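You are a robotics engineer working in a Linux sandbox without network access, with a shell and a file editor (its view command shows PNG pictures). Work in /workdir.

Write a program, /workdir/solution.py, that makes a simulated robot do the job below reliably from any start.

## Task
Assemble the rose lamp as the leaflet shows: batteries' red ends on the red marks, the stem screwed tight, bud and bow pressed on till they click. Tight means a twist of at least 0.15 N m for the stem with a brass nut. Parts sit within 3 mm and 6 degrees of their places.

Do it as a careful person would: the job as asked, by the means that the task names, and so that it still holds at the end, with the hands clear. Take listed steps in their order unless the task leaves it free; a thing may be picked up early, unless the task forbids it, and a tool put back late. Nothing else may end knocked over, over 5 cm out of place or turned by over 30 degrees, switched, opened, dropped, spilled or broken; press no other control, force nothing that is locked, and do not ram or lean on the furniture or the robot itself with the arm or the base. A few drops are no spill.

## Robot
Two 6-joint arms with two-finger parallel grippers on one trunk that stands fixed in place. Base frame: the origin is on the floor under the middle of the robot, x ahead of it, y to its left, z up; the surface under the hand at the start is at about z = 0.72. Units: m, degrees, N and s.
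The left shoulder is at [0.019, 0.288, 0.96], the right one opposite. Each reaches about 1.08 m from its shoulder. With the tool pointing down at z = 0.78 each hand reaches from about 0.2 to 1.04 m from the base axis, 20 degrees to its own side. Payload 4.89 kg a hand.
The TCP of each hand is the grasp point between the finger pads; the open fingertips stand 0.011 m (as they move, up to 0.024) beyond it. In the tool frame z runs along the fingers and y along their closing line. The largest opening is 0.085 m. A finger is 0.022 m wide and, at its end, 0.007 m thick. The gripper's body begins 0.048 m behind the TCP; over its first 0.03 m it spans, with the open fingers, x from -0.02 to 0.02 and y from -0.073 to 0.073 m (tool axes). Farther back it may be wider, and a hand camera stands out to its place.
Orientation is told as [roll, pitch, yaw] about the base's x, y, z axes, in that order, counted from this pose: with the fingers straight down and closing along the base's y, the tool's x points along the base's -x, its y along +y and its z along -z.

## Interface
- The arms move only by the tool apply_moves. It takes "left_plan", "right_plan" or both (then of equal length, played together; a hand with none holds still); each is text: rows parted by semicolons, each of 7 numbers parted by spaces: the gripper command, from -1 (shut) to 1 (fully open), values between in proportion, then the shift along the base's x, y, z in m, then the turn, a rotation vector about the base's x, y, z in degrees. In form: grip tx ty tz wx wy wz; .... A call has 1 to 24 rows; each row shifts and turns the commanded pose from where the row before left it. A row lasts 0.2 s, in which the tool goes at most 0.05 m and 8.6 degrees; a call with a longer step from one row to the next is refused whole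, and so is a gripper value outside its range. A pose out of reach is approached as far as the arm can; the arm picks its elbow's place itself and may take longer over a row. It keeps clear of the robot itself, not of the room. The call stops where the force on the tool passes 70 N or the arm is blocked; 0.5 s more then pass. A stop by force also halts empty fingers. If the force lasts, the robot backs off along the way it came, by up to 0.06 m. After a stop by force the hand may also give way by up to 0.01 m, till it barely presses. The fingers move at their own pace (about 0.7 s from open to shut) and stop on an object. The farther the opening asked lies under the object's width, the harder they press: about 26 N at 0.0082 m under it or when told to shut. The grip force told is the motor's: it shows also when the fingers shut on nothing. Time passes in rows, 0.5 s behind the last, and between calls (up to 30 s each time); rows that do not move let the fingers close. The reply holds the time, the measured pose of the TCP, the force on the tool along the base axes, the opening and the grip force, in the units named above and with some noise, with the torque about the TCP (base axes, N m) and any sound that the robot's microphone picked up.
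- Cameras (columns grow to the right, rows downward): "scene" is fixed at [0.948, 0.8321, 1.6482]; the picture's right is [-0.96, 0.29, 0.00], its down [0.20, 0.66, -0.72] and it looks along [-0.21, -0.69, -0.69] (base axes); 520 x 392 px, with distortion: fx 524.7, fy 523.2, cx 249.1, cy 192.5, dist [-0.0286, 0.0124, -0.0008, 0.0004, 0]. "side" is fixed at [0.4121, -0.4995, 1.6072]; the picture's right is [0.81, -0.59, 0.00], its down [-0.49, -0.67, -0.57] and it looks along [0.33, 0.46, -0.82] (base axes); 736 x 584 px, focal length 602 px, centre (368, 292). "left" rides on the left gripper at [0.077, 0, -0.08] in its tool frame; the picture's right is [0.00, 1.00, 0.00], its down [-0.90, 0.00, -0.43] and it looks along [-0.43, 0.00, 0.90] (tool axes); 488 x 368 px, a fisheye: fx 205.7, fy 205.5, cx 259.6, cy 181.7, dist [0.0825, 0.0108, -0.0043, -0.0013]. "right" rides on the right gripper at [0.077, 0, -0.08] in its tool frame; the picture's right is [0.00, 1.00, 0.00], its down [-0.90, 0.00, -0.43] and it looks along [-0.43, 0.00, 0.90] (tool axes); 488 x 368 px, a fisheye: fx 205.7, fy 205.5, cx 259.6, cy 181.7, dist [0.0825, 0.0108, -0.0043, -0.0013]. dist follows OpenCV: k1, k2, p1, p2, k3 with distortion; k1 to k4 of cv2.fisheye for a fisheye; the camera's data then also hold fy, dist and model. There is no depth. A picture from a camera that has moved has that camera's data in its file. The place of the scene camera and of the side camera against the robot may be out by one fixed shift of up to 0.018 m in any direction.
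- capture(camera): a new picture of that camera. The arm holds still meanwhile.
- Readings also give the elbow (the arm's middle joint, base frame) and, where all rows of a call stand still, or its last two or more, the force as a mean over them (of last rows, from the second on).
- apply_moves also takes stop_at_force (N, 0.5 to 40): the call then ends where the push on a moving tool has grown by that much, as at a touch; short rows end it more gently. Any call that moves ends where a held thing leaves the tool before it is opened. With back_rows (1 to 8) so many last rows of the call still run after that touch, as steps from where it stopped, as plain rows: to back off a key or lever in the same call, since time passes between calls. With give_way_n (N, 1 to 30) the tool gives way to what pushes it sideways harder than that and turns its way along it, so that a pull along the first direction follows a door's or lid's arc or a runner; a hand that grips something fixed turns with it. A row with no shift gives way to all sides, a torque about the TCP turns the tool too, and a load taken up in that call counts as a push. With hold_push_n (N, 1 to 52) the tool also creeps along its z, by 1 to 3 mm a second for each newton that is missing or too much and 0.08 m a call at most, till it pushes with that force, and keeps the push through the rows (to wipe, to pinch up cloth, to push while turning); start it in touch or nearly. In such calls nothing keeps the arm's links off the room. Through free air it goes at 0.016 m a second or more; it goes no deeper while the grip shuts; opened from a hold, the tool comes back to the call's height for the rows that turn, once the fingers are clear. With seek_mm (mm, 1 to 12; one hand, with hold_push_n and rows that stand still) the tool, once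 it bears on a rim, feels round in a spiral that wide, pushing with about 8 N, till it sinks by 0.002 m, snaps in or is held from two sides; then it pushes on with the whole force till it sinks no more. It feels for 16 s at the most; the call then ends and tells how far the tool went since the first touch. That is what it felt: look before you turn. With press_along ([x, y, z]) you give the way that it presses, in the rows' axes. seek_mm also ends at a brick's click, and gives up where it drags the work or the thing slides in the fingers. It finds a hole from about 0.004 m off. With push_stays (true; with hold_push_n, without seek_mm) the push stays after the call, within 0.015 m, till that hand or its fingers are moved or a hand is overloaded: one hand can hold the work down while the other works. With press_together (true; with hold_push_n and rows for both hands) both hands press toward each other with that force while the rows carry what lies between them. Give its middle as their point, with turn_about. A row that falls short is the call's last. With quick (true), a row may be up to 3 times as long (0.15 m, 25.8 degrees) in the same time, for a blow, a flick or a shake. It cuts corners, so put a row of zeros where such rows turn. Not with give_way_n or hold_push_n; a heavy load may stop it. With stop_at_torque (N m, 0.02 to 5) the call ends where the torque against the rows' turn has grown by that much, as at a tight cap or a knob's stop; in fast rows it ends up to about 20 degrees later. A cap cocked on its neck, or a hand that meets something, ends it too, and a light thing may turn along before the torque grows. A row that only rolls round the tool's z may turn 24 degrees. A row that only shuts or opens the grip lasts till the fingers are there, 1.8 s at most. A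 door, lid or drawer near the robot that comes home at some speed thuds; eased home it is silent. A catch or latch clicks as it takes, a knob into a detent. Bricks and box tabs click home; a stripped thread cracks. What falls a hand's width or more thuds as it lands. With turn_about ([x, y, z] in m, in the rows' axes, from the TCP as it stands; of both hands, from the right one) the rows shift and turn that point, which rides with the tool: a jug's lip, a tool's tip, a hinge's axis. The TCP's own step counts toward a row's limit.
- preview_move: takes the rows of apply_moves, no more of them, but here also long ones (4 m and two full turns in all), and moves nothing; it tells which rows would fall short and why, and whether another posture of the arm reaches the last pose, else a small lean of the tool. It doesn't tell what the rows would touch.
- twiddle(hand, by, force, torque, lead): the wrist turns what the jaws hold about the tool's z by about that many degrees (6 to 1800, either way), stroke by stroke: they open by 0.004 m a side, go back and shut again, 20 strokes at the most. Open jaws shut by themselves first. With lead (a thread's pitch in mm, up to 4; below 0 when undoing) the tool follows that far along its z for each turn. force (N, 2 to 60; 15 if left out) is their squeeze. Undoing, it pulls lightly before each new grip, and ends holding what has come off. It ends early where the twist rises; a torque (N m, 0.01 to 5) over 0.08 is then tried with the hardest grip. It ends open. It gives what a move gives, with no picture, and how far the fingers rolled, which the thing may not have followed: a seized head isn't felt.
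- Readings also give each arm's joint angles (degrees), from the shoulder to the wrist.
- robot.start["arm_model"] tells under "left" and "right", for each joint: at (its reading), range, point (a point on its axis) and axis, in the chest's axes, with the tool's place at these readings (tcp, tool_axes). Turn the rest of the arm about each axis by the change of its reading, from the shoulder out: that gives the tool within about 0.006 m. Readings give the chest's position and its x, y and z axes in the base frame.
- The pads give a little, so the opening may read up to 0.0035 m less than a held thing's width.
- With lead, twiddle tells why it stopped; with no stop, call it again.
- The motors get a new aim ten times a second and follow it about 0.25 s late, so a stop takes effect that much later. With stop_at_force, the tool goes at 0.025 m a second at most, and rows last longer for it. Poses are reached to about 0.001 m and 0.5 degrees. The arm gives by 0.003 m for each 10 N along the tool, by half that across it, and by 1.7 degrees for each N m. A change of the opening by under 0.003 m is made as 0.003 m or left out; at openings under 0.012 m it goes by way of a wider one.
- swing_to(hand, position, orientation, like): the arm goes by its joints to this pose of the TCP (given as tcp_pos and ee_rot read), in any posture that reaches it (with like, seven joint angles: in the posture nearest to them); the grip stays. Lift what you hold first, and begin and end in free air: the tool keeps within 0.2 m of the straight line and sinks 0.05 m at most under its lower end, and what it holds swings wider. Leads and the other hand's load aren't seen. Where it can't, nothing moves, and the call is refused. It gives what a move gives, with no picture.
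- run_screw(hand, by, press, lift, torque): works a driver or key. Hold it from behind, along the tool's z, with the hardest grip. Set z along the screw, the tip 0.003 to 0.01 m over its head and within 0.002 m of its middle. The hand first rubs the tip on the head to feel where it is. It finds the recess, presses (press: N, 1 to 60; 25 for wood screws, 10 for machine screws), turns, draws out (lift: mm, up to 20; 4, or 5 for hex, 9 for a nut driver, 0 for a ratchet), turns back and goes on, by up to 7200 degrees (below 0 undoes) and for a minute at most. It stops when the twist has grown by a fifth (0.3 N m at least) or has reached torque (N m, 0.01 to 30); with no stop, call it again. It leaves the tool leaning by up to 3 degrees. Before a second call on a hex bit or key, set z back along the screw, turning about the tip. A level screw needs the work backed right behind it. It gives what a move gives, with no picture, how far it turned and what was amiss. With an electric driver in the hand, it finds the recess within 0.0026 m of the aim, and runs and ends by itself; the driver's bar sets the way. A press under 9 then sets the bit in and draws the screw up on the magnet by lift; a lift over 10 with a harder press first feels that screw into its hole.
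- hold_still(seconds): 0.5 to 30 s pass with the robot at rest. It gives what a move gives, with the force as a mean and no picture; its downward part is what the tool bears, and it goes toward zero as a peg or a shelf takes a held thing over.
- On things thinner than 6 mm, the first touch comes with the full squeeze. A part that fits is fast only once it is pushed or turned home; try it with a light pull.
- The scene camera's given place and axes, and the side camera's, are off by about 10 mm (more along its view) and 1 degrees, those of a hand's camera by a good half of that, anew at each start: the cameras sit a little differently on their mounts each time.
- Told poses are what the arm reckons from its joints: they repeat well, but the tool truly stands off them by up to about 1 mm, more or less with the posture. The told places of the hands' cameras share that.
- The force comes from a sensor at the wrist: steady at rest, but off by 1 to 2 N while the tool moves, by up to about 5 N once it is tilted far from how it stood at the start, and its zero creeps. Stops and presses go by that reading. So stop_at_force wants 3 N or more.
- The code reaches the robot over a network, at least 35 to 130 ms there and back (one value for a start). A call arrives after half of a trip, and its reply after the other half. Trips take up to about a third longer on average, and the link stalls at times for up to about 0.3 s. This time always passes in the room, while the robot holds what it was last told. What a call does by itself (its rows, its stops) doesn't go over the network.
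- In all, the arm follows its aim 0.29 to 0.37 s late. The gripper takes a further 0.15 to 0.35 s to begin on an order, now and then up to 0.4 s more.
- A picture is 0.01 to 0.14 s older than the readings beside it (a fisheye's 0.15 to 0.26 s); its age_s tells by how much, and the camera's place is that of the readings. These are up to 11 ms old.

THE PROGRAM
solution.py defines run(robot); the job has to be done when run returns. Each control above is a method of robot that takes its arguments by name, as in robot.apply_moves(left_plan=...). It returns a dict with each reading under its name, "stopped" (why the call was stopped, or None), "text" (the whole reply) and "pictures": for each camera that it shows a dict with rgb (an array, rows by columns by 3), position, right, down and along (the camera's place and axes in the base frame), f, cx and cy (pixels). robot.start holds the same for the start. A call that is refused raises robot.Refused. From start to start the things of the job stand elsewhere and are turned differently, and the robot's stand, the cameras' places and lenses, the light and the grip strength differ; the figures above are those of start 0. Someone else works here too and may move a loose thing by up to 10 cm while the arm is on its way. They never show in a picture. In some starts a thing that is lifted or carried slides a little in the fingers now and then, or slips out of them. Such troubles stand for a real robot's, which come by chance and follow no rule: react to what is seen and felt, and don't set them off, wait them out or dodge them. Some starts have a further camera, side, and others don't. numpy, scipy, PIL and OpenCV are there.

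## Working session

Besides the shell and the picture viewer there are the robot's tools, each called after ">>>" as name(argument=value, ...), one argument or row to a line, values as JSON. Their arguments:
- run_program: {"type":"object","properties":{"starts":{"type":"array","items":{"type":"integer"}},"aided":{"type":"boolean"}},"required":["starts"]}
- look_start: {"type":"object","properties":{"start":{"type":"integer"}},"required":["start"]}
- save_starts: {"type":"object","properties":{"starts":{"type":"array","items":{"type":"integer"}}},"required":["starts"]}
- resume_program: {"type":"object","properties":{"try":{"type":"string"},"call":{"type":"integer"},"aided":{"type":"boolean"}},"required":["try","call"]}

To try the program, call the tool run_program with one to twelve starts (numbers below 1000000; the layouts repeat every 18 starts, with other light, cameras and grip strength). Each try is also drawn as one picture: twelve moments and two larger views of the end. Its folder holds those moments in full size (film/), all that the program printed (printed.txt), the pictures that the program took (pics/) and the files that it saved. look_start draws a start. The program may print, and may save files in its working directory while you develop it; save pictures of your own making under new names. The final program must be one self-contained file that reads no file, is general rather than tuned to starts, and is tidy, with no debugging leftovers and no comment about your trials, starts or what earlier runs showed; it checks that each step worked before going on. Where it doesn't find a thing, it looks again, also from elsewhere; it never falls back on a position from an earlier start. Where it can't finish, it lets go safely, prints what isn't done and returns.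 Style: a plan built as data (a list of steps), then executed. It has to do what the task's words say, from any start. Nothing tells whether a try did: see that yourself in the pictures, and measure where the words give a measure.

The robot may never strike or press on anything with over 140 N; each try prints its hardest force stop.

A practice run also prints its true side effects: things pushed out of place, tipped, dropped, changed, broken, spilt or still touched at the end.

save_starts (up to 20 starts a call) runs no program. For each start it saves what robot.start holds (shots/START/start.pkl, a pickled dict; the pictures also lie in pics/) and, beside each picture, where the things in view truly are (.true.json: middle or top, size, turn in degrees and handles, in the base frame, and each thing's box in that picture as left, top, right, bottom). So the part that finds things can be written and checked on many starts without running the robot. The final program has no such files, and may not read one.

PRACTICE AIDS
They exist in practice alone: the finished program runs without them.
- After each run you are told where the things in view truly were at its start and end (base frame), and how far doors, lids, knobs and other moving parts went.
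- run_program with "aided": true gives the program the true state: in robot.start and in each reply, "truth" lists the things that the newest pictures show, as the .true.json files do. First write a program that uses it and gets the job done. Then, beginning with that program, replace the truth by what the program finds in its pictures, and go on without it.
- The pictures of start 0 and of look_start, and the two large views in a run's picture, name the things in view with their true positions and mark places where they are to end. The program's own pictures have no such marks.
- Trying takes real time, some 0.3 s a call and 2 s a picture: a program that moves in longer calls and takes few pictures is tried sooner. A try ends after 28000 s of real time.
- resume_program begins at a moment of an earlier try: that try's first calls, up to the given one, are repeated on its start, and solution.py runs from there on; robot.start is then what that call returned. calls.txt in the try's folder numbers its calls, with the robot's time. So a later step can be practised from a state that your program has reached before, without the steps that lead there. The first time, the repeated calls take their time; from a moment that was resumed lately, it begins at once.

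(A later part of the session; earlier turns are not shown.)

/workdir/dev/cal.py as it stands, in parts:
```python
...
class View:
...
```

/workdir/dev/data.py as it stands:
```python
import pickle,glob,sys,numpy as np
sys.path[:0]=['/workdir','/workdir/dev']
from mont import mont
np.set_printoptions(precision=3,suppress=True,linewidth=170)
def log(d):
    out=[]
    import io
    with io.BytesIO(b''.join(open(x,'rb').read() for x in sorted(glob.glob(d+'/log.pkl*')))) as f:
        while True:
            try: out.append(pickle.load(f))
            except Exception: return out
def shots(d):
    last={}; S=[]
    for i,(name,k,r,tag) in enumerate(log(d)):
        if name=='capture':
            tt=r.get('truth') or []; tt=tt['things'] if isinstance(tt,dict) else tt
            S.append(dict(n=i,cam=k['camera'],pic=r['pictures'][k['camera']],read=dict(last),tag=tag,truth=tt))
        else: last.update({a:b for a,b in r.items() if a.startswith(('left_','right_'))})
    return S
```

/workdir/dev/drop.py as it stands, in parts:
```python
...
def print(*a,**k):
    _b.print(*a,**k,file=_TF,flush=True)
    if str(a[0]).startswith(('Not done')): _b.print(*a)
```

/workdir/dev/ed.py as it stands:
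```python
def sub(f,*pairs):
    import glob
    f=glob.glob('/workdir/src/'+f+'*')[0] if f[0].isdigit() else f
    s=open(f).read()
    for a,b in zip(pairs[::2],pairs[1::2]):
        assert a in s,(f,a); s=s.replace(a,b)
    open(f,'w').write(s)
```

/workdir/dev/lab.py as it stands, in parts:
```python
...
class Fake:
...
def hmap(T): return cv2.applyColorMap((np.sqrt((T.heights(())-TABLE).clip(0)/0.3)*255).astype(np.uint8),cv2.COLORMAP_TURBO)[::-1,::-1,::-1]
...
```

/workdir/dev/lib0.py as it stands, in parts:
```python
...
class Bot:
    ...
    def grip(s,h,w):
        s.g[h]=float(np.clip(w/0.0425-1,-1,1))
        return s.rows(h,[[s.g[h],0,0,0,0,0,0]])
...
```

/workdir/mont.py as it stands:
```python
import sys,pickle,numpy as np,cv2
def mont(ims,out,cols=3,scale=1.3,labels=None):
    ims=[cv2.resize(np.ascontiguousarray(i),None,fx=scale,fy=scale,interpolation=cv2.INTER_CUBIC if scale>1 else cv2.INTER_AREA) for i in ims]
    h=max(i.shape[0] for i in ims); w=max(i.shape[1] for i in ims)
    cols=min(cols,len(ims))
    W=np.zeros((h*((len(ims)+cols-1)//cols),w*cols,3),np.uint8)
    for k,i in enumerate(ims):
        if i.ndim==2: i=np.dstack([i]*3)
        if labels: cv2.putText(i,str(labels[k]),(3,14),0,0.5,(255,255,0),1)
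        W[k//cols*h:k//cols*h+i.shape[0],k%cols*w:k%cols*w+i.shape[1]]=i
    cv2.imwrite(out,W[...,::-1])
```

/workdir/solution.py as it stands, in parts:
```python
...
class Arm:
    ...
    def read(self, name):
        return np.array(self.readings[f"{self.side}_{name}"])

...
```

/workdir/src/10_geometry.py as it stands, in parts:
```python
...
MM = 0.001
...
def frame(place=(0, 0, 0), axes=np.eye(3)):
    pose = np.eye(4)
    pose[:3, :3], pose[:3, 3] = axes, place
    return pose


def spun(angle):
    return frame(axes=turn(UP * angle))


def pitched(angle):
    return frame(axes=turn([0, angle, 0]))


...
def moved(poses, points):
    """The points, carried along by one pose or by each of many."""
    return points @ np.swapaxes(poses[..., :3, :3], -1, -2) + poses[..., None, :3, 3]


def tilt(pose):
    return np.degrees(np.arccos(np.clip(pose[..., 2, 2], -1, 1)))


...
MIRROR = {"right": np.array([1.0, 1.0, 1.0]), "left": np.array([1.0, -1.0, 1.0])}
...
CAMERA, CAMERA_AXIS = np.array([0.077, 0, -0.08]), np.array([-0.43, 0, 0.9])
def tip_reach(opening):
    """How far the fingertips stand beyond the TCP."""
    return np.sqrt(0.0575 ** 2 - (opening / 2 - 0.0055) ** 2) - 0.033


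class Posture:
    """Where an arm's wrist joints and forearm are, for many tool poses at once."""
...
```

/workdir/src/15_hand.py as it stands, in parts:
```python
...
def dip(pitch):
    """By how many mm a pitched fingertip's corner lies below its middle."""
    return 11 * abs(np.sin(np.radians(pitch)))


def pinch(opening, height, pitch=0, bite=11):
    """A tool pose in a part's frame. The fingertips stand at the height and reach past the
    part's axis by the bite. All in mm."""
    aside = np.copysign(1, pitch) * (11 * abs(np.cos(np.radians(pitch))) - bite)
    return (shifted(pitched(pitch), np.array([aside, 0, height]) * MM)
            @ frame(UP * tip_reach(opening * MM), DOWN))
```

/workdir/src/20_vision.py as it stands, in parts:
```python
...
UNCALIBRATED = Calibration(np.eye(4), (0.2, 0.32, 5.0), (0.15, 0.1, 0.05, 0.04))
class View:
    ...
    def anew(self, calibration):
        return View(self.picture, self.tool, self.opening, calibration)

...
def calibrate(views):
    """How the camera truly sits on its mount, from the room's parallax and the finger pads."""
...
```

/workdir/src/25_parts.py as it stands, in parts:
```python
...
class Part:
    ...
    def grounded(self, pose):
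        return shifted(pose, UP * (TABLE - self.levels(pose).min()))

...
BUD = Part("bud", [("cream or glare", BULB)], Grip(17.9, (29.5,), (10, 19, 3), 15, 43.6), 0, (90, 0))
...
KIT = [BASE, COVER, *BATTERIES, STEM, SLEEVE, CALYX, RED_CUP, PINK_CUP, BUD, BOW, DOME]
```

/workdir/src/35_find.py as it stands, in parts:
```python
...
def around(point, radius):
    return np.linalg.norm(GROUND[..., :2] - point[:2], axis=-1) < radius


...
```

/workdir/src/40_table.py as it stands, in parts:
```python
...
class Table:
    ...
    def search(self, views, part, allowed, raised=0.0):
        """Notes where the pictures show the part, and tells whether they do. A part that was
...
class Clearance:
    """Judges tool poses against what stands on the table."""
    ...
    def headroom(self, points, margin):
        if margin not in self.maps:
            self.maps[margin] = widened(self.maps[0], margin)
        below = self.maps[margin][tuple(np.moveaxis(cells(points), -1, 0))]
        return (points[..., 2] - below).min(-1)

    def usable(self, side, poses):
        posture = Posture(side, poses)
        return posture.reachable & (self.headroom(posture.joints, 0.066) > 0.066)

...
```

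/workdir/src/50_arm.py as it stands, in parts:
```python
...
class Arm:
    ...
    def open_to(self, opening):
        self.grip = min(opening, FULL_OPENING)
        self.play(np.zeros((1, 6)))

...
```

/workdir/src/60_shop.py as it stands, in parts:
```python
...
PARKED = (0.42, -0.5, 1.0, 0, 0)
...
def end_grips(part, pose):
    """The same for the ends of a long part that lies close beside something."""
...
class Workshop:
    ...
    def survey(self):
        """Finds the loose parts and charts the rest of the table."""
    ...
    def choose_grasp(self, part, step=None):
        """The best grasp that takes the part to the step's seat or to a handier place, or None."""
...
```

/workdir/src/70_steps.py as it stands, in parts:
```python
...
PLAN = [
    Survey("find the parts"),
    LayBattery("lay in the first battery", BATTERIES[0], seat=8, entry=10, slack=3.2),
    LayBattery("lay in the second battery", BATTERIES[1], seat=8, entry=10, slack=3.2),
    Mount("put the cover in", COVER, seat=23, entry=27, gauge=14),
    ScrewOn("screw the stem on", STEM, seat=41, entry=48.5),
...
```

```bash
cd /workdir; cat dev/ed.py; cat py; cat keep; cat tl; df -h . | tail -1; nproc; ls runs | tail -8; W=170 ./tl 059_start96 "cover in" | head -70
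```

```text
def sub(f,*pairs):
    import glob
    f=glob.glob('/workdir/src/'+f+'*')[0] if f[0].isdigit() else f
    s=open(f).read()
    for a,b in zip(pairs[::2],pairs[1::2]):
        assert a in s,(f,a); s=s.replace(a,b)
    open(f,'w').write(s)
#!/bin/bash
PYTHONPATH=$PYTHONPATH:/workdir/dev:/workdir exec python "$@"
#!/bin/bash
for f in runs/$1*/log.pkl; do [ $(stat -c %s $f) -gt 38000000 ] && split -b 38000000 -d $f $f. && rm $f; done; true
#!/bin/bash
# tl RUN from-pattern [to-pattern]
sed -n "/$2/,/${3:-ZZZZ}/p" runs/$1/trace.txt | cut -c1-${W:-150} | grep -v "${X:-held\|==}" | sed 's/true tilt//; s/yaw [-0-9./]* //; s/  */ /g'
/dev/vda        252G  7.5G   74G  10% /
2
058_start88
058_start89
059_start102
059_start105
059_start90
059_start93
059_start96
059_start99
Done: put the cover in.
 346 locate stem [0.6001 0.2128 0.7287] tilt 99 | err [ 0.1 -0.2 0.7] 98
 346 grasp right relay lean 0 tilt 49 open 0.023 roll -10 cost 0.00
 360 took 0.0068 seen-hold [ 0.9 4.4 -1.1]
 368 feel False [-0.2 -0.3 -0.5] [-1. -0.2 3.5]
 369 feel True [ 0. -0.2 10.3] [-0.7 -0.3 3.9]
 371 put [0.626 0.16 0.833] tilt 50
 383 locate stem [0.6083 0.1683 0.7625] tilt 0 | err [-0.7 0.3 0.5] 0
 383 grasp right direct tilt 0 open 0.023 roll -2 cost 0.00
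 398 took 0.0068 seen-hold [ 0.2 0. -0. ]
 399 DROP stem [0.6469 0.1424 0.8319] tilt 0 | err [ 37.9 -26.6 69.9] 0
Setback at 'screw the stem on': the stem slipped out of the fingers.
 425 locate stem [0.7496 0.112 0.7393] tilt 99 | err [-0.4 0. 0.3] 98
 425 grasp left relay lean 99 tilt 38 open 0.023 roll -23 cost 0.64
Setback at 'screw the stem on': the fingers did not close well on the stem.
Setback at 'screw the stem on': the stem was not found.
 >> 447 810.6 ['heard: thud, thud, thud']
 504 survey missing ['stem']
Setback at 'screw the stem on': the stem was not found.
 564 survey missing ['stem']
Setback at 'screw the stem on': the stem was not found.
 624 survey missing ['stem']
Setback at 'screw the stem on': the stem was not found.
 684 survey missing ['stem']
Setback at 'screw the stem on': the stem was not found.
 745 survey missing ['stem']
Setback at 'screw the stem on': the stem was not found.
 805 survey missing ['stem']
Setback at 'screw the stem on': the stem was not found.
 866 survey missing ['stem']
Setback at 'screw the stem on': the stem was not found.
Not done: screw the stem on; tighten the stem; slide the leaf sleeve on; slide the calyx on; slide the red cup on; slide the pink cup on; press the bud on; put the dome o
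```

```bash
cd /workdir; ./py - <<'E'
from ed import sub
sub('50','''            self.open_to(before)
''','''            self.open_to(max(before, self.opening + 0.005))
''')
sub('60','''def side_grips(part, pose, grip):''','''def wedges(part, hold, width):
    """Whether a wider piece of the part would come between the finger pads."""
    x, y, z = moved(hold, part.points).T
    beside = (abs(x) < 0.0125) & (abs(z - tip_reach(width) + 0.0195) < 0.0205)
    return (beside & (abs(abs(y) - width / 2 - 0.01) < 0.005)).any()


def side_grips(part, pose, grip):''',
'''            if tilt(tool) > 118:
''','''            if tilt(tool) > 118 and not wedges(part, np.linalg.inv(tool) @ pose, grip.width * MM):
''')
E
./py - <<'E'
from lab import *
import lab
w=lab.wedges
for part in KIT[1:]:
    for lean in part.rests:
        for sp in ((0,45,90) if lean%180 else (0,)):
            pose=part.grounded(frame([.7,0,0])@pitched(lean)@spun(sp))
            for g in (part.grip,part.spare):
                if not g: continue
                lab.wedges=w; t=time.time(); a=list(side_grips(part,pose,g)); t=time.time()-t
                lab.wedges=lambda *x:False; b=list(side_grips(part,pose,g))
                if len(a)!=len(b) or t>0.5:
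                    keep={x[0].tobytes() for x in a}
                    print(part.name,lean,sp,len(a),len(b),'%.2f'%t,sorted({int(x[2]) for x in b if x[0].tobytes() not in keep}))
E
```

```text
stem 98 0 378 450 0.05 [105, 120, 135, 160]
stem 98 45 378 450 0.05 [105, 120, 135, 160]
stem 98 90 378 450 0.05 [105, 120, 135, 160]
leaf sleeve 90 90 84 90 0.01 [80]
```

```bash
cd /workdir; ./mk final; awk 'length>105{print FILENAME": "FNR": "length}' src/*.py; python -m pyflakes solution.py 2>&1 | head; python - <<'E'
import ast,re,collections
s=open('solution.py').read(); t=ast.parse(s)
names=set()
for n in ast.walk(t):
    if isinstance(n,(ast.FunctionDef,ast.ClassDef)): names.add(n.name)
    if isinstance(n,ast.Name) and isinstance(n.ctx,ast.Store): names.add(n.id)
    if isinstance(n,ast.Attribute) and isinstance(n.ctx,ast.Store): names.add(n.attr)
c=collections.Counter(re.findall(r'\w+',s))
print([n for n in names if c[n]<2])
for k in re.findall(r'^    "(\w+)": \[',s,re.M): print(k,len(re.findall(r'"[a-z ]*\b'+k+r'\b[a-z ]*"',s)),end='; ')
E
```

```text
src/35_find.py: 95: 109
src/35_find.py: 108: 107
src/40_table.py: 46: 106
src/60_shop.py: 61: 106
src/70_steps.py: 114: 112
src/70_steps.py: 156: 107
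python3.13: No module named pyflakes
['__post_init__', 'run']
green 10; red 6; reddish 2; pink 4; purple 3; gold 5; cream 2; white 5; glare 4; dark 2; brown 5; wood 4; shade 2; table 4; 
```

```bash
cd /workdir; ./py - <<'E'
from ed import sub
sub('10','''pictures, stood up within reach of the right hand if need be, set on the lamp, pressed
home and gauged by touch. The order of work is the list PLAN at the end of this file.''',
'''pictures, stood up within reach of the arm nearest to the lamp if need be, set on the lamp,
pressed home and gauged by touch. The order of work is the list PLAN at the end of this file.''')
sub('70','''        poses = np.concatenate([seats @ pinch(self.gauge, height + 0.8 * dip(slant), slant, 19 if slant else 11)
                                for slant in slants])
''','''        tools = [pinch(self.gauge, height + 0.8 * dip(slant), slant, 19 if slant else 11)
                 for slant in slants]
        poses = np.concatenate([seats @ tool for tool in tools])
''')
E
awk 'length>100{print FILENAME": "FNR": "$0}' src/*.py; ./mk final
```

```text
src/20_vision.py: 45:         self.picture, self.tool, self.opening, self.calibration = picture, tool, opening, calibration
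src/20_vision.py: 195:         pads = zip(*(pad_edges(view, nudge(values), reach) for view in views if view.opening > 0.08))
src/25_parts.py: 117:              Grip(43.6, (1.5,), (), 72, bites=(11,), offset=2.25, heading=90, slant=10), 72, (0, 180),
src/25_parts.py: 121: BUD = Part("bud", [("cream or glare", BULB)], Grip(17.9, (29.5,), (10, 19, 3), 15, 43.6), 0, (90, 0))
src/30_fit.py: 38:         rows.append((points, pixels, normals, *view.edges(view.like(colour), pixels, normals, reach),
src/30_fit.py: 44:     """How well the pictures bear the pose out, from 0 to 1. Each colour must have its part in it."""
src/35_find.py: 95:         return frame([*values[:2] * MM, level]) @ spun(values[2]) @ pitched(90) @ frame(-DOME.focus(frame()))
src/35_find.py: 108:         result = minimize(miss, guess, method="Nelder-Mead", tol=0.1, options={"initial_simplex": simplex})
src/35_find.py: 122:     rings = moved(bow, spiral(0.001, 5)[:, None] + ring(0.0105, 32) + UP * BOW.height * (tilt(bow) < 90))
src/35_find.py: 127:     return refine(views, BOW, fit(views, BOW.pieces, BOW.turned(bow, bow[:3, :3] @ DOWN), FREE, (6, 4)))
src/35_find.py: 134:     crosses, squares = (marked(view, "reddish", poses, spot) for spot in ((30, -9, 8), (18, -BAY, 10)))
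src/40_table.py: 7:     return cv2.dilate(np.float32(heights), cv2.getStructuringElement(cv2.MORPH_ELLIPSE, (size, size)))
src/40_table.py: 46:         parts = [part for part, pose in self.places.items() if level_gap(pose, self.places[BASE]) < 0.008]
src/40_table.py: 78:         for sheet in patches(cv2.morphologyEx(paper, cv2.MORPH_CLOSE, np.ones((7, 7))), 0.008)[::-1]:
src/40_table.py: 171:         free, airy, inland = (GRID * cv2.distanceTransform(np.uint8(mask), cv2.DIST_L2, 5) for mask in
src/40_table.py: 218:         airy[airy] = (self.headroom(points, 0.018) > 0.012) & (points[..., 2] > TABLE + floor).all(1)
src/60_shop.py: 61:         for spin, pitch, bite in itertools.product((90, 270), range(-30, 31, 10), (11, 6, 16, 2.5, 19.5)):
src/60_shop.py: 62:             tool = spun(bearing(axis) + spin) @ pinch(part.grip.length, dip(pitch) - 4.5, pitch, bite)
src/60_shop.py: 99:             drawn_in = [pose for leg in (up, down) for pose in leg if level_gap(pose, leg[0]) > 0.004]
src/60_shop.py: 111:         pulls = lattice((-0.03, 0, 0.03, 0.06, 0.1, 0.15), (-0.04, 0, 0.04), np.arange(0.17, 0.46, 0.03))
src/60_shop.py: 218:         rise, clearance = min(np.ptp(part.levels(pose)), 0.07) + 0.012, Clearance(self.table, [part])
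src/60_shop.py: 219:         spots = {arm: self.table.free_spots(part, pose[:3, 3], arm, self.fitter) for arm in self.arms}
src/60_shop.py: 289:         axes = Rotation.align_vectors([-UP, unit(taker.shoulder - giver.shoulder)], ways)[0].as_matrix()
src/70_steps.py: 157:         return marked(view, "brown", seat, (-16, 0, 8))[0] < 0.4 < marked(view, "red", seat, (17, 0, 8))[0]
src/70_steps.py: 192:         poses, clearance = self.seats(table) @ pinch(25.4, 5, -15, 12.7), Clearance(table, table.lamp)
```

>>> run_program(
  starts=[108,109,110,111,112,113],
)

```text
start 108: the program ran to its end; ended at 2056 s after 1008 calls; force stops 0; side effects: none; picture: runs/060_start108/film.png
truly, at the start (base frame, m): round lamp base middle [0.739, -0.134, 0.745], turned -94.0 degrees; white battery with a red end middle [0.591, -0.124, 0.731], turned 165.0 degrees; white battery with a red end middle [0.592, -0.008, 0.727], turned -127.0 degrees; moss green cover middle [0.79, -0.287, 0.729], turned -92.0 degrees; sleeve with two leaves middle [0.69, 0.044, 0.747], turned -87.0 degrees; pale green calyx middle [0.661, -0.297, 0.728], turned -4.0 degrees; wide red petal cup middle [0.897, 0.222, 0.737], turned 121.0 degrees; narrow pink petal cup middle [0.765, 0.06, 0.749], turned -144.0 degrees; clear dome middle [0.664, -0.4, 0.813], turned -89.0 degrees; stem with a brass nut middle [0.847, -0.149, 0.728], turned -46.0 degrees; cream light bud middle [0.631, -0.274, 0.729], turned 118.0 degrees; purple rosette bow middle [0.78, -0.391, 0.732], turned -119.0 degrees; gold grooved post middle [0.735, 0.255, 0.812], turned -180.0 degrees; yellow posy middle [0.68, 0.255, 0.754], turned -90.0 degrees; white name card middle [0.62, 0.295, 0.745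], turned -90.0 degrees; gold grooved post middle [0.735, 0.335, 0.812], turned -180.0 degrees
truly, at the end (base frame, m): round lamp base middle [0.737, -0.132, 0.745], turned -101.0 degrees; white battery with a red end middle [0.764, -0.137, 0.735], turned 79.0 degrees; white battery with a red end middle [0.709, -0.127, 0.735], turned -101.0 degrees; moss green cover middle [0.737, -0.132, 0.752], turned -85.0 degrees; sleeve with two leaves middle [0.737, -0.132, 0.791], turned -104.0 degrees; pale green calyx middle [0.738, -0.134, 0.816], turned -61.0 degrees; wide red petal cup middle [0.737, -0.132, 0.839], turned 102.0 degrees; narrow pink petal cup middle [0.737, -0.132, 0.849], turned -156.0 degrees; clear dome middle [0.736, -0.132, 0.84], turned -47.0 degrees; stem with a brass nut middle [0.737, -0.132, 0.803], turned -86.0 degrees; cream light bud middle [0.737, -0.132, 0.861], turned 72.0 degrees; purple rosette bow middle [0.736, -0.132, 0.939], turned -108.0 degrees; pink flower crown middle [0.62, 0.5, 0.751], turned -90.0 degrees; white name card middle [0.62, 0.295, 0.745], turned -90.0 degrees; yellow posy middle [0.68, 0.335, 0.754], turned -90.0 degrees; folded teal t-shirt middle [0.7, -0.622, 0.751], turned -89.0 degrees
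Done: find the parts.
Done: lay in the first battery.
Done: lay in the second battery.
Done: put the cover in.
Done: screw the stem on.
Done: tighten the stem.
Done: slide the leaf sleeve on.
Done: slide the calyx on.
Done: slide the red cup on.
Done: slide the pink cup on.
Done: press the bud on.
Done: put the dome on.
Done: press the bow on.

start 109: the program ran to its end; ended at 1812 s after 905 calls; force stops 0; side effects: none; picture: runs/060_start109/film.png
truly, at the start (base frame, m): round lamp base middle [0.78, -0.03, 0.745], turned -87.0 degrees; white battery with a red end middle [0.893, -0.006, 0.727], turned 34.0 degrees; white battery with a red end middle [0.667, -0.176, 0.727], turned -86.0 degrees; moss green cover middle [0.848, -0.21, 0.729], turned -92.0 degrees; sleeve with two leaves middle [0.66, 0.089, 0.737], turned -160.0 degrees; pale green calyx middle [0.825, 0.113, 0.738], turned 31.0 degrees; wide red petal cup middle [1.005, 0.325, 0.737], turned -145.0 degrees; narrow pink petal cup middle [0.792, 0.223, 0.749], turned -5.0 degrees; clear dome middle [0.714, -0.289, 0.813], turned -94.0 degrees; stem with a brass nut middle [0.657, 0.26, 0.729], turned 177.0 degrees; cream light bud middle [0.731, 0.172, 0.739], turned -94.0 degrees; purple rosette bow middle [0.747, -0.149, 0.732], turned -65.0 degrees; gold grooved post middle [0.785, 0.355, 0.812], turned -180.0 degrees; yellow posy middle [0.73, 0.355, 0.754], turned -90.0 degrees; white name card middle [0.67, 0.395, 0.745], turned -90.0 degrees; gold grooved post middle [0.785, 0.435, 0.812], turned -180.0 degrees
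truly, at the end (base frame, m): round lamp base middle [0.78, -0.031, 0.745], turned -92.0 degrees; white battery with a red end middle [0.808, -0.032, 0.735], turned 88.0 degrees; white battery with a red end middle [0.752, -0.031, 0.735], turned -92.0 degrees; moss green cover middle [0.78, -0.032, 0.752], turned -82.0 degrees; sleeve with two leaves middle [0.78, -0.031, 0.791], turned -175.0 degrees; pale green calyx middle [0.778, -0.031, 0.816], turned 171.0 degrees; wide red petal cup middle [0.779, -0.032, 0.839], turned -112.0 degrees; narrow pink petal cup middle [0.78, -0.032, 0.849], turned -68.0 degrees; clear dome middle [0.781, -0.031, 0.84], turned -147.0 degrees; stem with a brass nut middle [0.78, -0.031, 0.803], turned 154.0 degrees; cream light bud middle [0.78, -0.031, 0.861], turned 89.0 degrees; purple rosette bow middle [0.781, -0.031, 0.939], turned -63.0 degrees; pink flower crown middle [0.67, 0.6, 0.751], turned -90.0 degrees; white name card middle [0.67, 0.395, 0.745], turned -90.0 degrees; yellow posy middle [0.73, 0.435, 0.754], turned -90.0 degrees; folded teal t-shirt middle [0.75, -0.522, 0.751], turned -89.0 degrees
Done: find the parts.
Done: lay in the first battery.
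Done: lay in the second battery.
Done: put the cover in.
Done: screw the stem on.
Done: tighten the stem.
Done: slide the leaf sleeve on.
Setback at 'slide the calyx on': the calyx slipped out of the fingers.
Done: slide the calyx on.
Done: slide the red cup on.
Done: slide the pink cup on.
Done: press the bud on.
Done: put the dome on.
Done: press the bow on.

start 110: the program ran to its end; ended at 1942 s after 927 calls; force stops 0; side effects: none; picture: runs/060_start110/film.png
truly, at the start (base frame, m): round lamp base middle [0.818, -0.086, 0.745], turned -92.0 degrees; white battery with a red end middle [0.751, -0.229, 0.727], turned 37.0 degrees; white battery with a red end middle [0.628, 0.011, 0.727], turned -11.0 degrees; moss green cover middle [0.861, -0.225, 0.729], turned 90.0 degrees; sleeve with two leaves middle [0.797, 0.04, 0.747], turned 160.0 degrees; pale green calyx middle [0.628, -0.048, 0.728], turned 7.0 degrees; wide red petal cup middle [0.739, 0.145, 0.747], turned -42.0 degrees; narrow pink petal cup middle [0.896, 0.141, 0.739], turned -63.0 degrees; clear dome middle [0.709, -0.353, 0.813], turned 159.0 degrees; stem with a brass nut middle [0.84, 0.244, 0.729], turned -100.0 degrees; cream light bud middle [0.669, 0.09, 0.729], turned -161.0 degrees; purple rosette bow middle [0.902, -0.354, 0.732], turned -80.0 degrees; gold grooved post middle [0.785, 0.305, 0.812], turned -180.0 degrees; gold grooved post middle [0.785, 0.385, 0.812], turned -180.0 degrees; yellow posy middle [0.73, 0.305, 0.754], turned -90.0 degrees; yellow posy middle [0.73, 0.385, 0.754], turned -90.0 degrees
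truly, at the end (base frame, m): round lamp base middle [0.817, -0.083, 0.745], turned -95.0 degrees; white battery with a red end middle [0.789, -0.081, 0.735], turned -95.0 degrees; white battery with a red end middle [0.845, -0.086, 0.735], turned 85.0 degrees; moss green cover middle [0.817, -0.084, 0.752], turned 101.0 degrees; sleeve with two leaves middle [0.817, -0.083, 0.791], turned 171.0 degrees; pale green calyx middle [0.819, -0.083, 0.816], turned 3.0 degrees; wide red petal cup middle [0.817, -0.083, 0.839], turned 3.0 degrees; narrow pink petal cup middle [0.817, -0.083, 0.849], turned -127.0 degrees; clear dome middle [0.817, -0.082, 0.84], turned 48.0 degrees; stem with a brass nut middle [0.817, -0.083, 0.803], turned -3.0 degrees; cream light bud middle [0.817, -0.083, 0.861], turned -173.0 degrees; purple rosette bow middle [0.817, -0.082, 0.939], turned -123.0 degrees; pink flower crown middle [0.67, 0.55, 0.751], turned -90.0 degrees; white name card middle [0.67, 0.345, 0.745], turned -90.0 degrees; yellow posy middle [0.73, 0.385, 0.754], turned -90.0 degrees; folded teal t-shirt middle [0.75, -0.572, 0.751], turned -89.0 degrees
Done: find the parts.
Done: lay in the first battery.
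Done: lay in the second battery.
Done: put the cover in.
Done: screw the stem on.
Done: tighten the stem.
Done: slide the leaf sleeve on.
Done: slide the calyx on.
Done: slide the red cup on.
Done: slide the pink cup on.
Done: press the bud on.
Done: put the dome on.
Done: press the bow on.

start 111: the program ran to its end; ended at 1554 s after 769 calls; force stops 0; side effects: none; picture: runs/060_start111/film.png
truly, at the start (base frame, m): round lamp base middle [0.82, -0.01, 0.745], turned -109.0 degrees; white battery with a red end middle [0.711, -0.162, 0.727], turned 75.0 degrees; white battery with a red end middle [0.779, -0.146, 0.727], turned -129.0 degrees; moss green cover middle [0.944, -0.27, 0.729], turned -9.0 degrees; sleeve with two leaves middle [0.647, 0.045, 0.737], turned -81.0 degrees; pale green calyx middle [0.664, 0.162, 0.728], turned -175.0 degrees; wide red petal cup middle [0.774, 0.164, 0.747], turned 100.0 degrees; narrow pink petal cup middle [0.879, 0.178, 0.739], turned -43.0 degrees; clear dome middle [0.729, -0.273, 0.813], turned -87.0 degrees; stem with a brass nut middle [0.664, 0.285, 0.728], turned 156.0 degrees; cream light bud middle [0.868, 0.35, 0.729], turned 166.0 degrees; purple rosette bow middle [0.631, -0.144, 0.732], turned 159.0 degrees; white name card middle [0.67, 0.395, 0.745], turned -90.0 degrees; yellow posy middle [0.73, 0.355, 0.754], turned -90.0 degrees; gold grooved post middle [0.785, 0.355, 0.812], turned -180.0 degrees; yellow posy middle [0.73, 0.435, 0.754], turned -90.0 degrees
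truly, at the end (base frame, m): round lamp base middle [0.822, -0.01, 0.745], turned -112.0 degrees; white battery with a red end middle [0.847, -0.021, 0.735], turned 68.0 degrees; white battery with a red end middle [0.796, 0.001, 0.735], turned -112.0 degrees; moss green cover middle [0.822, -0.01, 0.752], turned 47.0 degrees; sleeve with two leaves middle [0.822, -0.01, 0.791], turned -107.0 degrees; pale green calyx middle [0.821, -0.012, 0.816], turned -115.0 degrees; wide red petal cup middle [0.822, -0.01, 0.839], turned 161.0 degrees; narrow pink petal cup middle [0.822, -0.01, 0.849], turned 9.0 degrees; clear dome middle [0.729, -0.273, 0.813], turned -87.0 degrees; stem with a brass nut middle [0.822, -0.01, 0.803], turned 156.0 degrees; cream light bud middle [1.019, 0.318, 0.729], turned 55.0 degrees; purple rosette bow middle [0.631, -0.144, 0.732], turned 159.0 degrees; pink flower crown middle [0.67, 0.6, 0.751], turned -90.0 degrees; white name card middle [0.67, 0.395, 0.745], turned -90.0 degrees; yellow posy middle [0.73, 0.435, 0.754], turned -90.0 degrees; folded teal t-shirt middle [0.75, -0.522, 0.751], turned -89.0 degrees
Done: find the parts.
Done: lay in the first battery.
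Done: lay in the second battery.
Done: put the cover in.
Done: screw the stem on.
Done: tighten the stem.
Done: slide the leaf sleeve on.
Done: slide the calyx on.
Done: slide the red cup on.
Done: slide the pink cup on.
Setback at 'press the bud on': the bud slipped out of the fingers.
Setback at 'press the bud on': no hand can get at the bud.
Setback at 'press the bud on': no hand can get at the bud.
Setback at 'press the bud on': no hand can get at the bud.
Setback at 'press the bud on': no hand can get at the bud.
Setback at 'press the bud on': no hand can get at the bud.
Setback at 'press the bud on': no hand can get at the bud.
Setback at 'press the bud on': no hand can get at the bud.
Setback at 'press the bud on': no hand can get at the bud.
Setback at 'press the bud on': no hand can get at the bud.
Not done: press the bud on; put the dome on; press the bow on.

start 112: the program ran to its end; ended at 1917 s after 924 calls; force stops 0; side effects: none; picture: runs/060_start112/film.png
truly, at the start (base frame, m): round lamp base middle [0.83, -0.083, 0.745], turned 73.0 degrees; white battery with a red end middle [0.681, -0.109, 0.727], turned -100.0 degrees; white battery with a red end middle [0.948, -0.086, 0.727], turned -44.0 degrees; moss green cover middle [0.91, -0.347, 0.729], turned -9.0 degrees; sleeve with two leaves middle [0.84, 0.103, 0.747], turned -151.0 degrees; pale green calyx middle [0.705, 0.191, 0.728], turned -138.0 degrees; wide red petal cup middle [0.931, 0.245, 0.737], turned 5.0 degrees; narrow pink petal cup middle [0.678, 0.016, 0.739], turned -4.0 degrees; clear dome middle [0.744, -0.305, 0.813], turned 99.0 degrees; stem with a brass nut middle [0.745, 0.088, 0.733], turned 131.0 degrees; cream light bud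 middle [0.914, -0.225, 0.729], turned -39.0 degrees; purple rosette bow middle [0.664, -0.188, 0.732], turned -100.0 degrees; gold grooved post middle [0.835, 0.305, 0.812], turned -180.0 degrees; gold grooved post middle [0.835, 0.385, 0.812], turned -180.0 degrees; yellow posy middle [0.78, 0.305, 0.754], turned -90.0 degrees; yellow posy middle [0.78, 0.385, 0.754], turned -90.0 degrees
truly, at the end (base frame, m): round lamp base middle [0.83, -0.086, 0.745], turned 62.0 degrees; white battery with a red end middle [0.854, -0.099, 0.735], turned 62.0 degrees; white battery with a red end middle [0.805, -0.073, 0.735], turned -118.0 degrees; moss green cover middle [0.83, -0.086, 0.752], turned 9.0 degrees; sleeve with two leaves middle [0.83, -0.086, 0.791], turned 152.0 degrees; pale green calyx middle [0.828, -0.085, 0.816], turned 170.0 degrees; wide red petal cup middle [0.83, -0.086, 0.839], turned -56.0 degrees; narrow pink petal cup middle [0.83, -0.086, 0.849], turned -53.0 degrees; clear dome middle [0.829, -0.084, 0.84], turned 16.0 degrees; stem with a brass nut middle [0.83, -0.086, 0.803], turned 75.0 degrees; cream light bud middle [0.83, -0.086, 0.861], turned -89.0 degrees; purple rosette bow middle [0.829, -0.084, 0.939], turned -168.0 degrees; pink flower crown middle [0.72, 0.55, 0.751], turned -90.0 degrees; white name card middle [0.72, 0.345, 0.745], turned -90.0 degrees; yellow posy middle [0.78, 0.385, 0.754], turned -90.0 degrees
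Done: find the parts.
Done: lay in the first battery.
Done: lay in the second battery.
Done: put the cover in.
Done: screw the stem on.
Done: tighten the stem.
Done: slide the leaf sleeve on.
Done: slide the calyx on.
Done: slide the red cup on.
Done: slide the pink cup on.
Done: press the bud on.
Done: put the dome on.
Done: press the bow on.

start 113: the program ran to its end; ended at 2095 s after 1033 calls; force stops 0; side effects: none; picture: runs/060_start113/film.png
truly, at the start (base frame, m): round lamp base middle [0.764, -0.031, 0.745], turned -85.0 degrees; white battery with a red end middle [0.689, -0.047, 0.727], turned -105.0 degrees; white battery with a red end middle [0.843, 0.084, 0.727], turned 85.0 degrees; moss green cover middle [0.754, -0.284, 0.729], turned -20.0 degrees; sleeve with two leaves middle [0.593, 0.077, 0.737], turned -109.0 degrees; pale green calyx middle [0.65, 0.077, 0.729], turned 101.0 degrees; wide red petal cup middle [0.936, 0.322, 0.737], turned 166.0 degrees; narrow pink petal cup middle [0.606, 0.274, 0.739], turned -9.0 degrees; clear dome middle [0.61, -0.29, 0.813], turned -93.0 degrees; stem with a brass nut middle [0.755, 0.12, 0.738], turned 177.0 degrees; cream light bud middle [0.832, 0.211, 0.729], turned -29.0 degrees; purple rosette bow middle [0.632, -0.182, 0.732], turned -20.0 degrees; gold grooved post middle [0.735, 0.355, 0.812], turned -180.0 degrees; yellow posy middle [0.68, 0.355, 0.754], turned -90.0 degrees; white name card middle [0.62, 0.395, 0.745], turned -90.0 degrees; gold grooved post middle [0.735, 0.435, 0.812], turned -180.0 degrees
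truly, at the end (base frame, m): round lamp base middle [0.765, -0.03, 0.745], turned -93.0 degrees; white battery with a red end middle [0.792, -0.031, 0.735], turned 88.0 degrees; white battery with a red end middle [0.737, -0.028, 0.735], turned -92.0 degrees; moss green cover middle [0.764, -0.03, 0.752], turned -14.0 degrees; sleeve with two leaves middle [0.765, -0.03, 0.791], turned -130.0 degrees; pale green calyx middle [0.765, -0.028, 0.816], turned 89.0 degrees; wide red petal cup middle [0.765, -0.029, 0.839], turned 142.0 degrees; narrow pink petal cup middle [0.765, -0.03, 0.849], turned 8.0 degrees; clear dome middle [0.765, -0.029, 0.84], turned 51.0 degrees; stem with a brass nut middle [0.765, -0.03, 0.803], turned 136.0 degrees; cream light bud middle [0.765, -0.03, 0.861], turned 51.0 degrees; purple rosette bow middle [0.765, -0.029, 0.939], turned 43.0 degrees; pink flower crown middle [0.62, 0.6, 0.751], turned -90.0 degrees; white name card middle [0.62, 0.395, 0.745], turned -90.0 degrees; yellow posy middle [0.68, 0.435, 0.754], turned -90.0 degrees; folded teal t-shirt middle [0.7, -0.522, 0.751], turned -89.0 degrees
Done: find the parts.
Done: lay in the first battery.
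Done: lay in the second battery.
Done: put the cover in.
Done: screw the stem on.
Done: tighten the stem.
Done: slide the leaf sleeve on.
Done: slide the calyx on.
Done: slide the red cup on.
Setback at 'slide the pink cup on': the pink cup slipped out of the fingers.
Done: slide the pink cup on.
Done: press the bud on.
Done: put the dome on.
Done: press the bow on.
```

View /workdir/runs/060_start111/film.png

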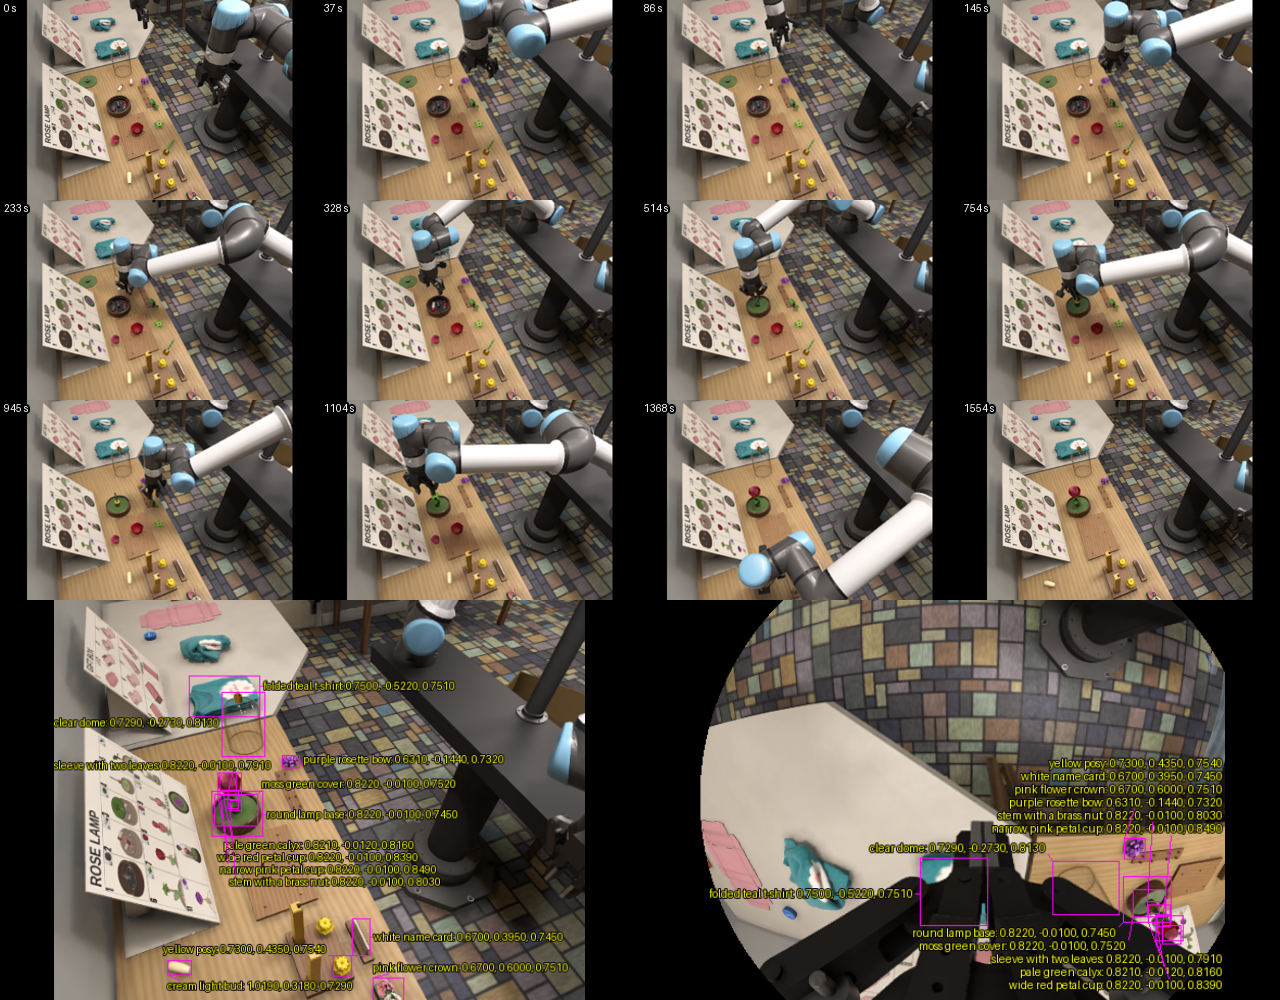

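```bash
cd /workdir; cp solution.py dev/final_060.py; ls runs/060_start111 runs/060_start111/pics | tail -30; grep -n -i "left the tool\|thud" runs/060_start111/calls.txt | cut -c1-200 | head; tail -3 runs/060_start111/calls.txt | cut -c1-250; cat dev/mkres.py; cat dev/data.py
```

```text
785_left.json
785_left.png
788_left.json
788_left.png
791_left.json
791_left.png
794_left.json
794_left.png
797_left.json
797_left.png
800_left.json
800_left.png
803_left.json
803_left.png
806_left.json
806_left.png
809_left.json
809_left.png
812_left.json
812_left.png
816_left.json
816_left.png
819_left.json
819_left.png
822_left.json
822_left.png
825_left.json
825_left.png
828_left.json
828_left.png
767 1544.9 s capture
768 1551.0 s apply_moves
769 1554.2 s apply_moves
import pickle,sys,zlib,base64,numpy as np
st=pickle.load(open(f'runs/{sys.argv[1]}/state{sys.argv[2]}.pkl','rb'))
plain=dict(places={k:v.tolist() for k,v in st['places'].items()},lamp=st['lamp'],fixtures=np.round(st['fixtures'].astype(float),5).tolist(),top=st['top'].tolist(),corr=[c.tolist() for c in st['corr']])
blob=base64.b85encode(zlib.compress(pickle.dumps(plain))).decode()
open('dev/res.py','w').write(f'''
import zlib as _z, base64 as _b64
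def _shop(robot):
    st=_pickle.loads(_z.decompress(_b64.b85decode({blob!r})))
    shop=Workshop(robot); T=shop.table; N={{p.name:p for p in KIT}}
    T.places={{N[n]:np.array(v) for n,v in st['places'].items()}}; T.lamp=[N[n] for n in st['lamp']]; T.fixtures=np.array(st['fixtures']); T.top=np.array(st['top'])
    for a,c in zip(shop.arms,st['corr']): a.calibration=Calibration(np.array(c),UNCALIBRATED.wood,UNCALIBRATED.doubts); a.grip=min(a.opening,0.085)
    return shop
def _run(robot):
    shop=_shop(robot)
    for step in PLAN[{int(sys.argv[2])+1}:_UPTO]:
        if not shop.carry_out(step): break
        print("Done: "+step.words)
_UPTO=None
''')
print('call',st['n'])
import pickle,glob,sys,numpy as np
sys.path[:0]=['/workdir','/workdir/dev']
from mont import mont
np.set_printoptions(precision=3,suppress=True,linewidth=170)
def log(d):
    out=[]
    import io
    with io.BytesIO(b''.join(open(x,'rb').read() for x in sorted(glob.glob(d+'/log.pkl*')))) as f:
        while True:
            try: out.append(pickle.load(f))
            except Exception: return out
def shots(d):
    last={}; S=[]
    for i,(name,k,r,tag) in enumerate(log(d)):
        if name=='capture':
            tt=r.get('truth') or []; tt=tt['things'] if isinstance(tt,dict) else tt
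            S.append(dict(n=i,cam=k['camera'],pic=r['pictures'][k['camera']],read=dict(last),tag=tag,truth=tt))
        else: last.update({a:b for a,b in r.items() if a.startswith(('left_','right_'))})
    return S
```

```bash
cd /workdir; ls runs/060_start111/pics/*.png | head -24 | xargs -n1 basename | tr '\n' ' '; ls runs/060_start111/pics/*.png | tail -45 | xargs -n1 basename | tr '\n' ' '; cat runs/060_start111/pics/828_left.json; sed -n 660,720p runs/060_start111/calls.txt | tr '\n' ';'
```

```text
000_left.png 000_right.png 000_scene.png 000_side.png 006_left.png 011_left.png 016_left.png 021_left.png 026_left.png 031_left.png 036_left.png 044_right.png 049_right.png 054_right.png 059_right.png 064_right.png 069_right.png 074_right.png 078_right.png 082_right.png 086_right.png 089_right.png 102_left.png 106_left.png 640_left.png 657_left.png 665_left.png 668_left.png 672_left.png 679_left.png 685_left.png 689_left.png 695_left.png 702_left.png 713_left.png 716_left.png 719_left.png 727_left.png 731_left.png 738_left.png 741_left.png 744_left.png 748_left.png 751_left.png 754_left.png 757_left.png 760_left.png 763_left.png 766_left.png 770_left.png 773_left.png 776_left.png 779_left.png 782_left.png 785_left.png 788_left.png 791_left.png 794_left.png 797_left.png 800_left.png 803_left.png 806_left.png 809_left.png 812_left.png 816_left.png 819_left.png 822_left.png 825_left.png 828_left.png {"position": [1.0204, 0.3732, 0.8978], "right": [-0.2615, -0.9652, 0.001], "down": [-0.8706, 0.2363, 0.4316], "along": [-0.4168, 0.112, -0.9021], "f": 205.7, "cx": 259.6, "cy": 181.7, "fy": 205.5, "dist": [0.0825, 0.0108, -0.0043, -0.0013], "model": "fisheye", "age_s": 0.239}660 1361.8 s hold_still;661 1361.9 s capture;662 1363.8 s apply_moves;663 1367.9 s apply_moves;664 1368.9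 s apply_moves;665 1369.9 s apply_moves;666 1370.9 s apply_moves;667 1372.0 s hold_still;668 1372.0 s capture;669 1375.7 s apply_moves;670 1376.9 s apply_moves;671 1377.9 s hold_still;672 1378.0 s capture;673 1379.2 s apply_moves;674 1383.0 s apply_moves;675 1385.6 s hold_still;676 1387.0 s apply_moves;677 1389.6 s apply_moves;678 1390.7 s hold_still;679 1390.7 s capture;680 1393.0 s apply_moves;681 1394.0 s hold_still;682 1394.1 s capture;683 1397.8 s apply_moves;684 1398.8 s hold_still;685 1398.9 s capture;686 1404.8 s apply_moves;687 1406.7 s apply_moves;688 1407.7 s hold_still;689 1407.8 s capture;690 1412.9 s apply_moves;691 1414.0 s hold_still;692 1414.0 s capture;693 1417.7 s apply_moves;694 1418.8 s hold_still;695 1418.8 s capture;696 1422.6 s apply_moves;697 1423.7 s hold_still;698 1423.7 s capture;699 1428.7 s apply_moves;700 1429.7 s hold_still;701 1429.8 s capture;702 1433.4 s apply_moves;703 1434.5 s hold_still;704 1434.7 s capture;705 1438.5 s apply_moves;706 1439.5 s hold_still;707 1439.6 s capture;708 1444.5 s apply_moves;709 1445.6 s hold_still;710 1445.6 s capture;711 1449.3 s apply_moves;712 1450.3 s hold_still;713 1450.4 s capture;714 1454.2 s apply_moves;715 1455.2 s hold_still;716 1455.3 s capture;717 1460.3 s apply_moves;718 1461.3 s hold_still;719 1461.4 s capture;720 1465.1 s apply_moves;
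```

```bash
cd /workdir; cat >> dev/lab.py <<'E'
import json
_CM=frame(CAMERA,Rotation.from_matrix(np.c_[[0,1,0],[-0.9021,0,-0.4316],[-0.4316,0,0.9021]]).as_matrix())
def png_view(f,cal=UNCALIBRATED,opening=0.085):
    p=json.load(open(f[:-4]+'.json')); p['rgb']=cv2.imread(f)[...,::-1].copy()
    pose=frame(p['position'],Rotation.from_matrix(np.c_[p['right'],p['down'],p['along']]).as_matrix())
    return View(p,pose@np.linalg.inv(_CM),opening,cal)
def png_shop(d):
    F=sorted(f for f in glob.glob(d+'/pics/*.png') if not os.path.basename(f).startswith('000'))
    F=sorted(F,key=lambda f:int(os.path.basename(f).split('_')[0]))[:14]
    start={f'{h}_{k}':v for h in MIRROR for k,v in dict(tcp_pos=np.array(PARKED[:3])*MIRROR[h],ee_rot=[0,0,0],opening=0.085).items()}
    shop=Workshop(Fake(start)); V=[]
    for a,fs in zip(shop.arms,(F[:7],F[7:])):
        own=[png_view(f) for f in fs]; a.calibration=calibrate(own); V+=[v.anew(a.calibration) for v in own]
    shop.look_round=lambda:V; shop.survey(); del shop.look_round
    return shop
E
./py - <<'E'
from lab import *
shop=png_shop('runs/060_start111'); T=shop.table
pickle.dump((({p.name:v for p,v in T.places.items()}),T.fixtures,T.top),open('dev/t111.pkl','wb'))
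for p in KIT[1:-3]: del T.places[p]
V=[png_view(f'runs/060_start111/pics/{n}_left.png',shop.arms[0].calibration,0.03) for n in (822,825,828)]
print(T.search(V,BUD,around(np.array([1.02,.32]),0.05)),T.places[BUD])
print(shop.choose_grasp(BUD,PLAN[10]))
pose=T.places[BUD]; grips=[*side_grips(BUD,pose,BUD.grip),*end_grips(BUD,pose)]
tools,widths,slants,leans,true,costs=map(np.array,zip(*grips)); P=Posture('left',tools); C=Clearance(T,[BUD])
print(len(tools),P.reachable.sum(),C.usable('left',tools).sum(),np.sort(P.span)[:10])
for i in np.argsort(P.span)[:30]: print(round(P.span[i],3),P.reachable[i],round(180-tilt(tools[i])),slants[i],widths[i],round(C.headroom(P.joints[i],0.066),3),round(P.roll[i]))
im=hmap(T); im=cv2.resize(im,None,fx=2,fy=2,interpolation=cv2.INTER_NEAREST)
o=np.zeros((868,976,3),np.uint8); o[:500,:880]=im; o[500:]=np.hstack([V[0].rgb,V[1].rgb]); cv2.imwrite('v/a.png',o[...,::-1])
E
```

```text
True [[ 0.078  0.551  0.831  1.001]
 [ 0.076  0.827 -0.557  0.33 ]
 [-0.994  0.106  0.023  0.728]
 [ 0.     0.     0.     1.   ]]
None
556 154 0 [0.691 0.691 0.692 0.692 0.693 0.693 0.697 0.697 0.698 0.698]
0.691 True 48 135 0.0179 -0.066 39
0.691 True 48 135 0.0179 -0.066 -141
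0.692 True 48 135 0.0179 -0.069 -141
0.692 True 48 135 0.0179 -0.069 39
0.693 True 48 135 0.0179 -0.073 39
0.693 True 48 135 0.0179 -0.073 -141
0.697 True 48 135 0.0179 -0.066 39
0.697 True 48 135 0.0179 -0.066 -141
0.698 True 48 135 0.0179 -0.069 -141
0.698 True 48 135 0.0179 -0.069 39
0.699 True 48 135 0.0179 -0.072 -141
0.699 True 48 135 0.0179 -0.072 39
0.705 True 48 135 0.0179 -0.066 39
0.705 True 48 135 0.0179 -0.066 -141
0.706 True 48 135 0.0179 -0.069 -141
0.706 True 48 135 0.0179 -0.069 39
0.706 True 46 135 0.0179 -0.049 34
0.706 True 46 135 0.0179 -0.049 -146
0.707 True 46 135 0.0179 -0.052 -146
0.707 True 46 135 0.0179 -0.052 34
0.707 True 48 135 0.0179 -0.072 -141
0.707 True 48 135 0.0179 -0.072 39
0.707 True 46 135 0.0179 -0.056 34
0.707 True 46 135 0.0179 -0.056 -146
0.712 True 46 135 0.0179 -0.049 34
0.712 True 46 135 0.0179 -0.049 -146
0.713 True 46 135 0.0179 -0.052 34
0.713 True 46 135 0.0179 -0.052 -146
0.713 True 46 135 0.0179 -0.056 -146
0.713 True 46 135 0.0179 -0.056 34
```

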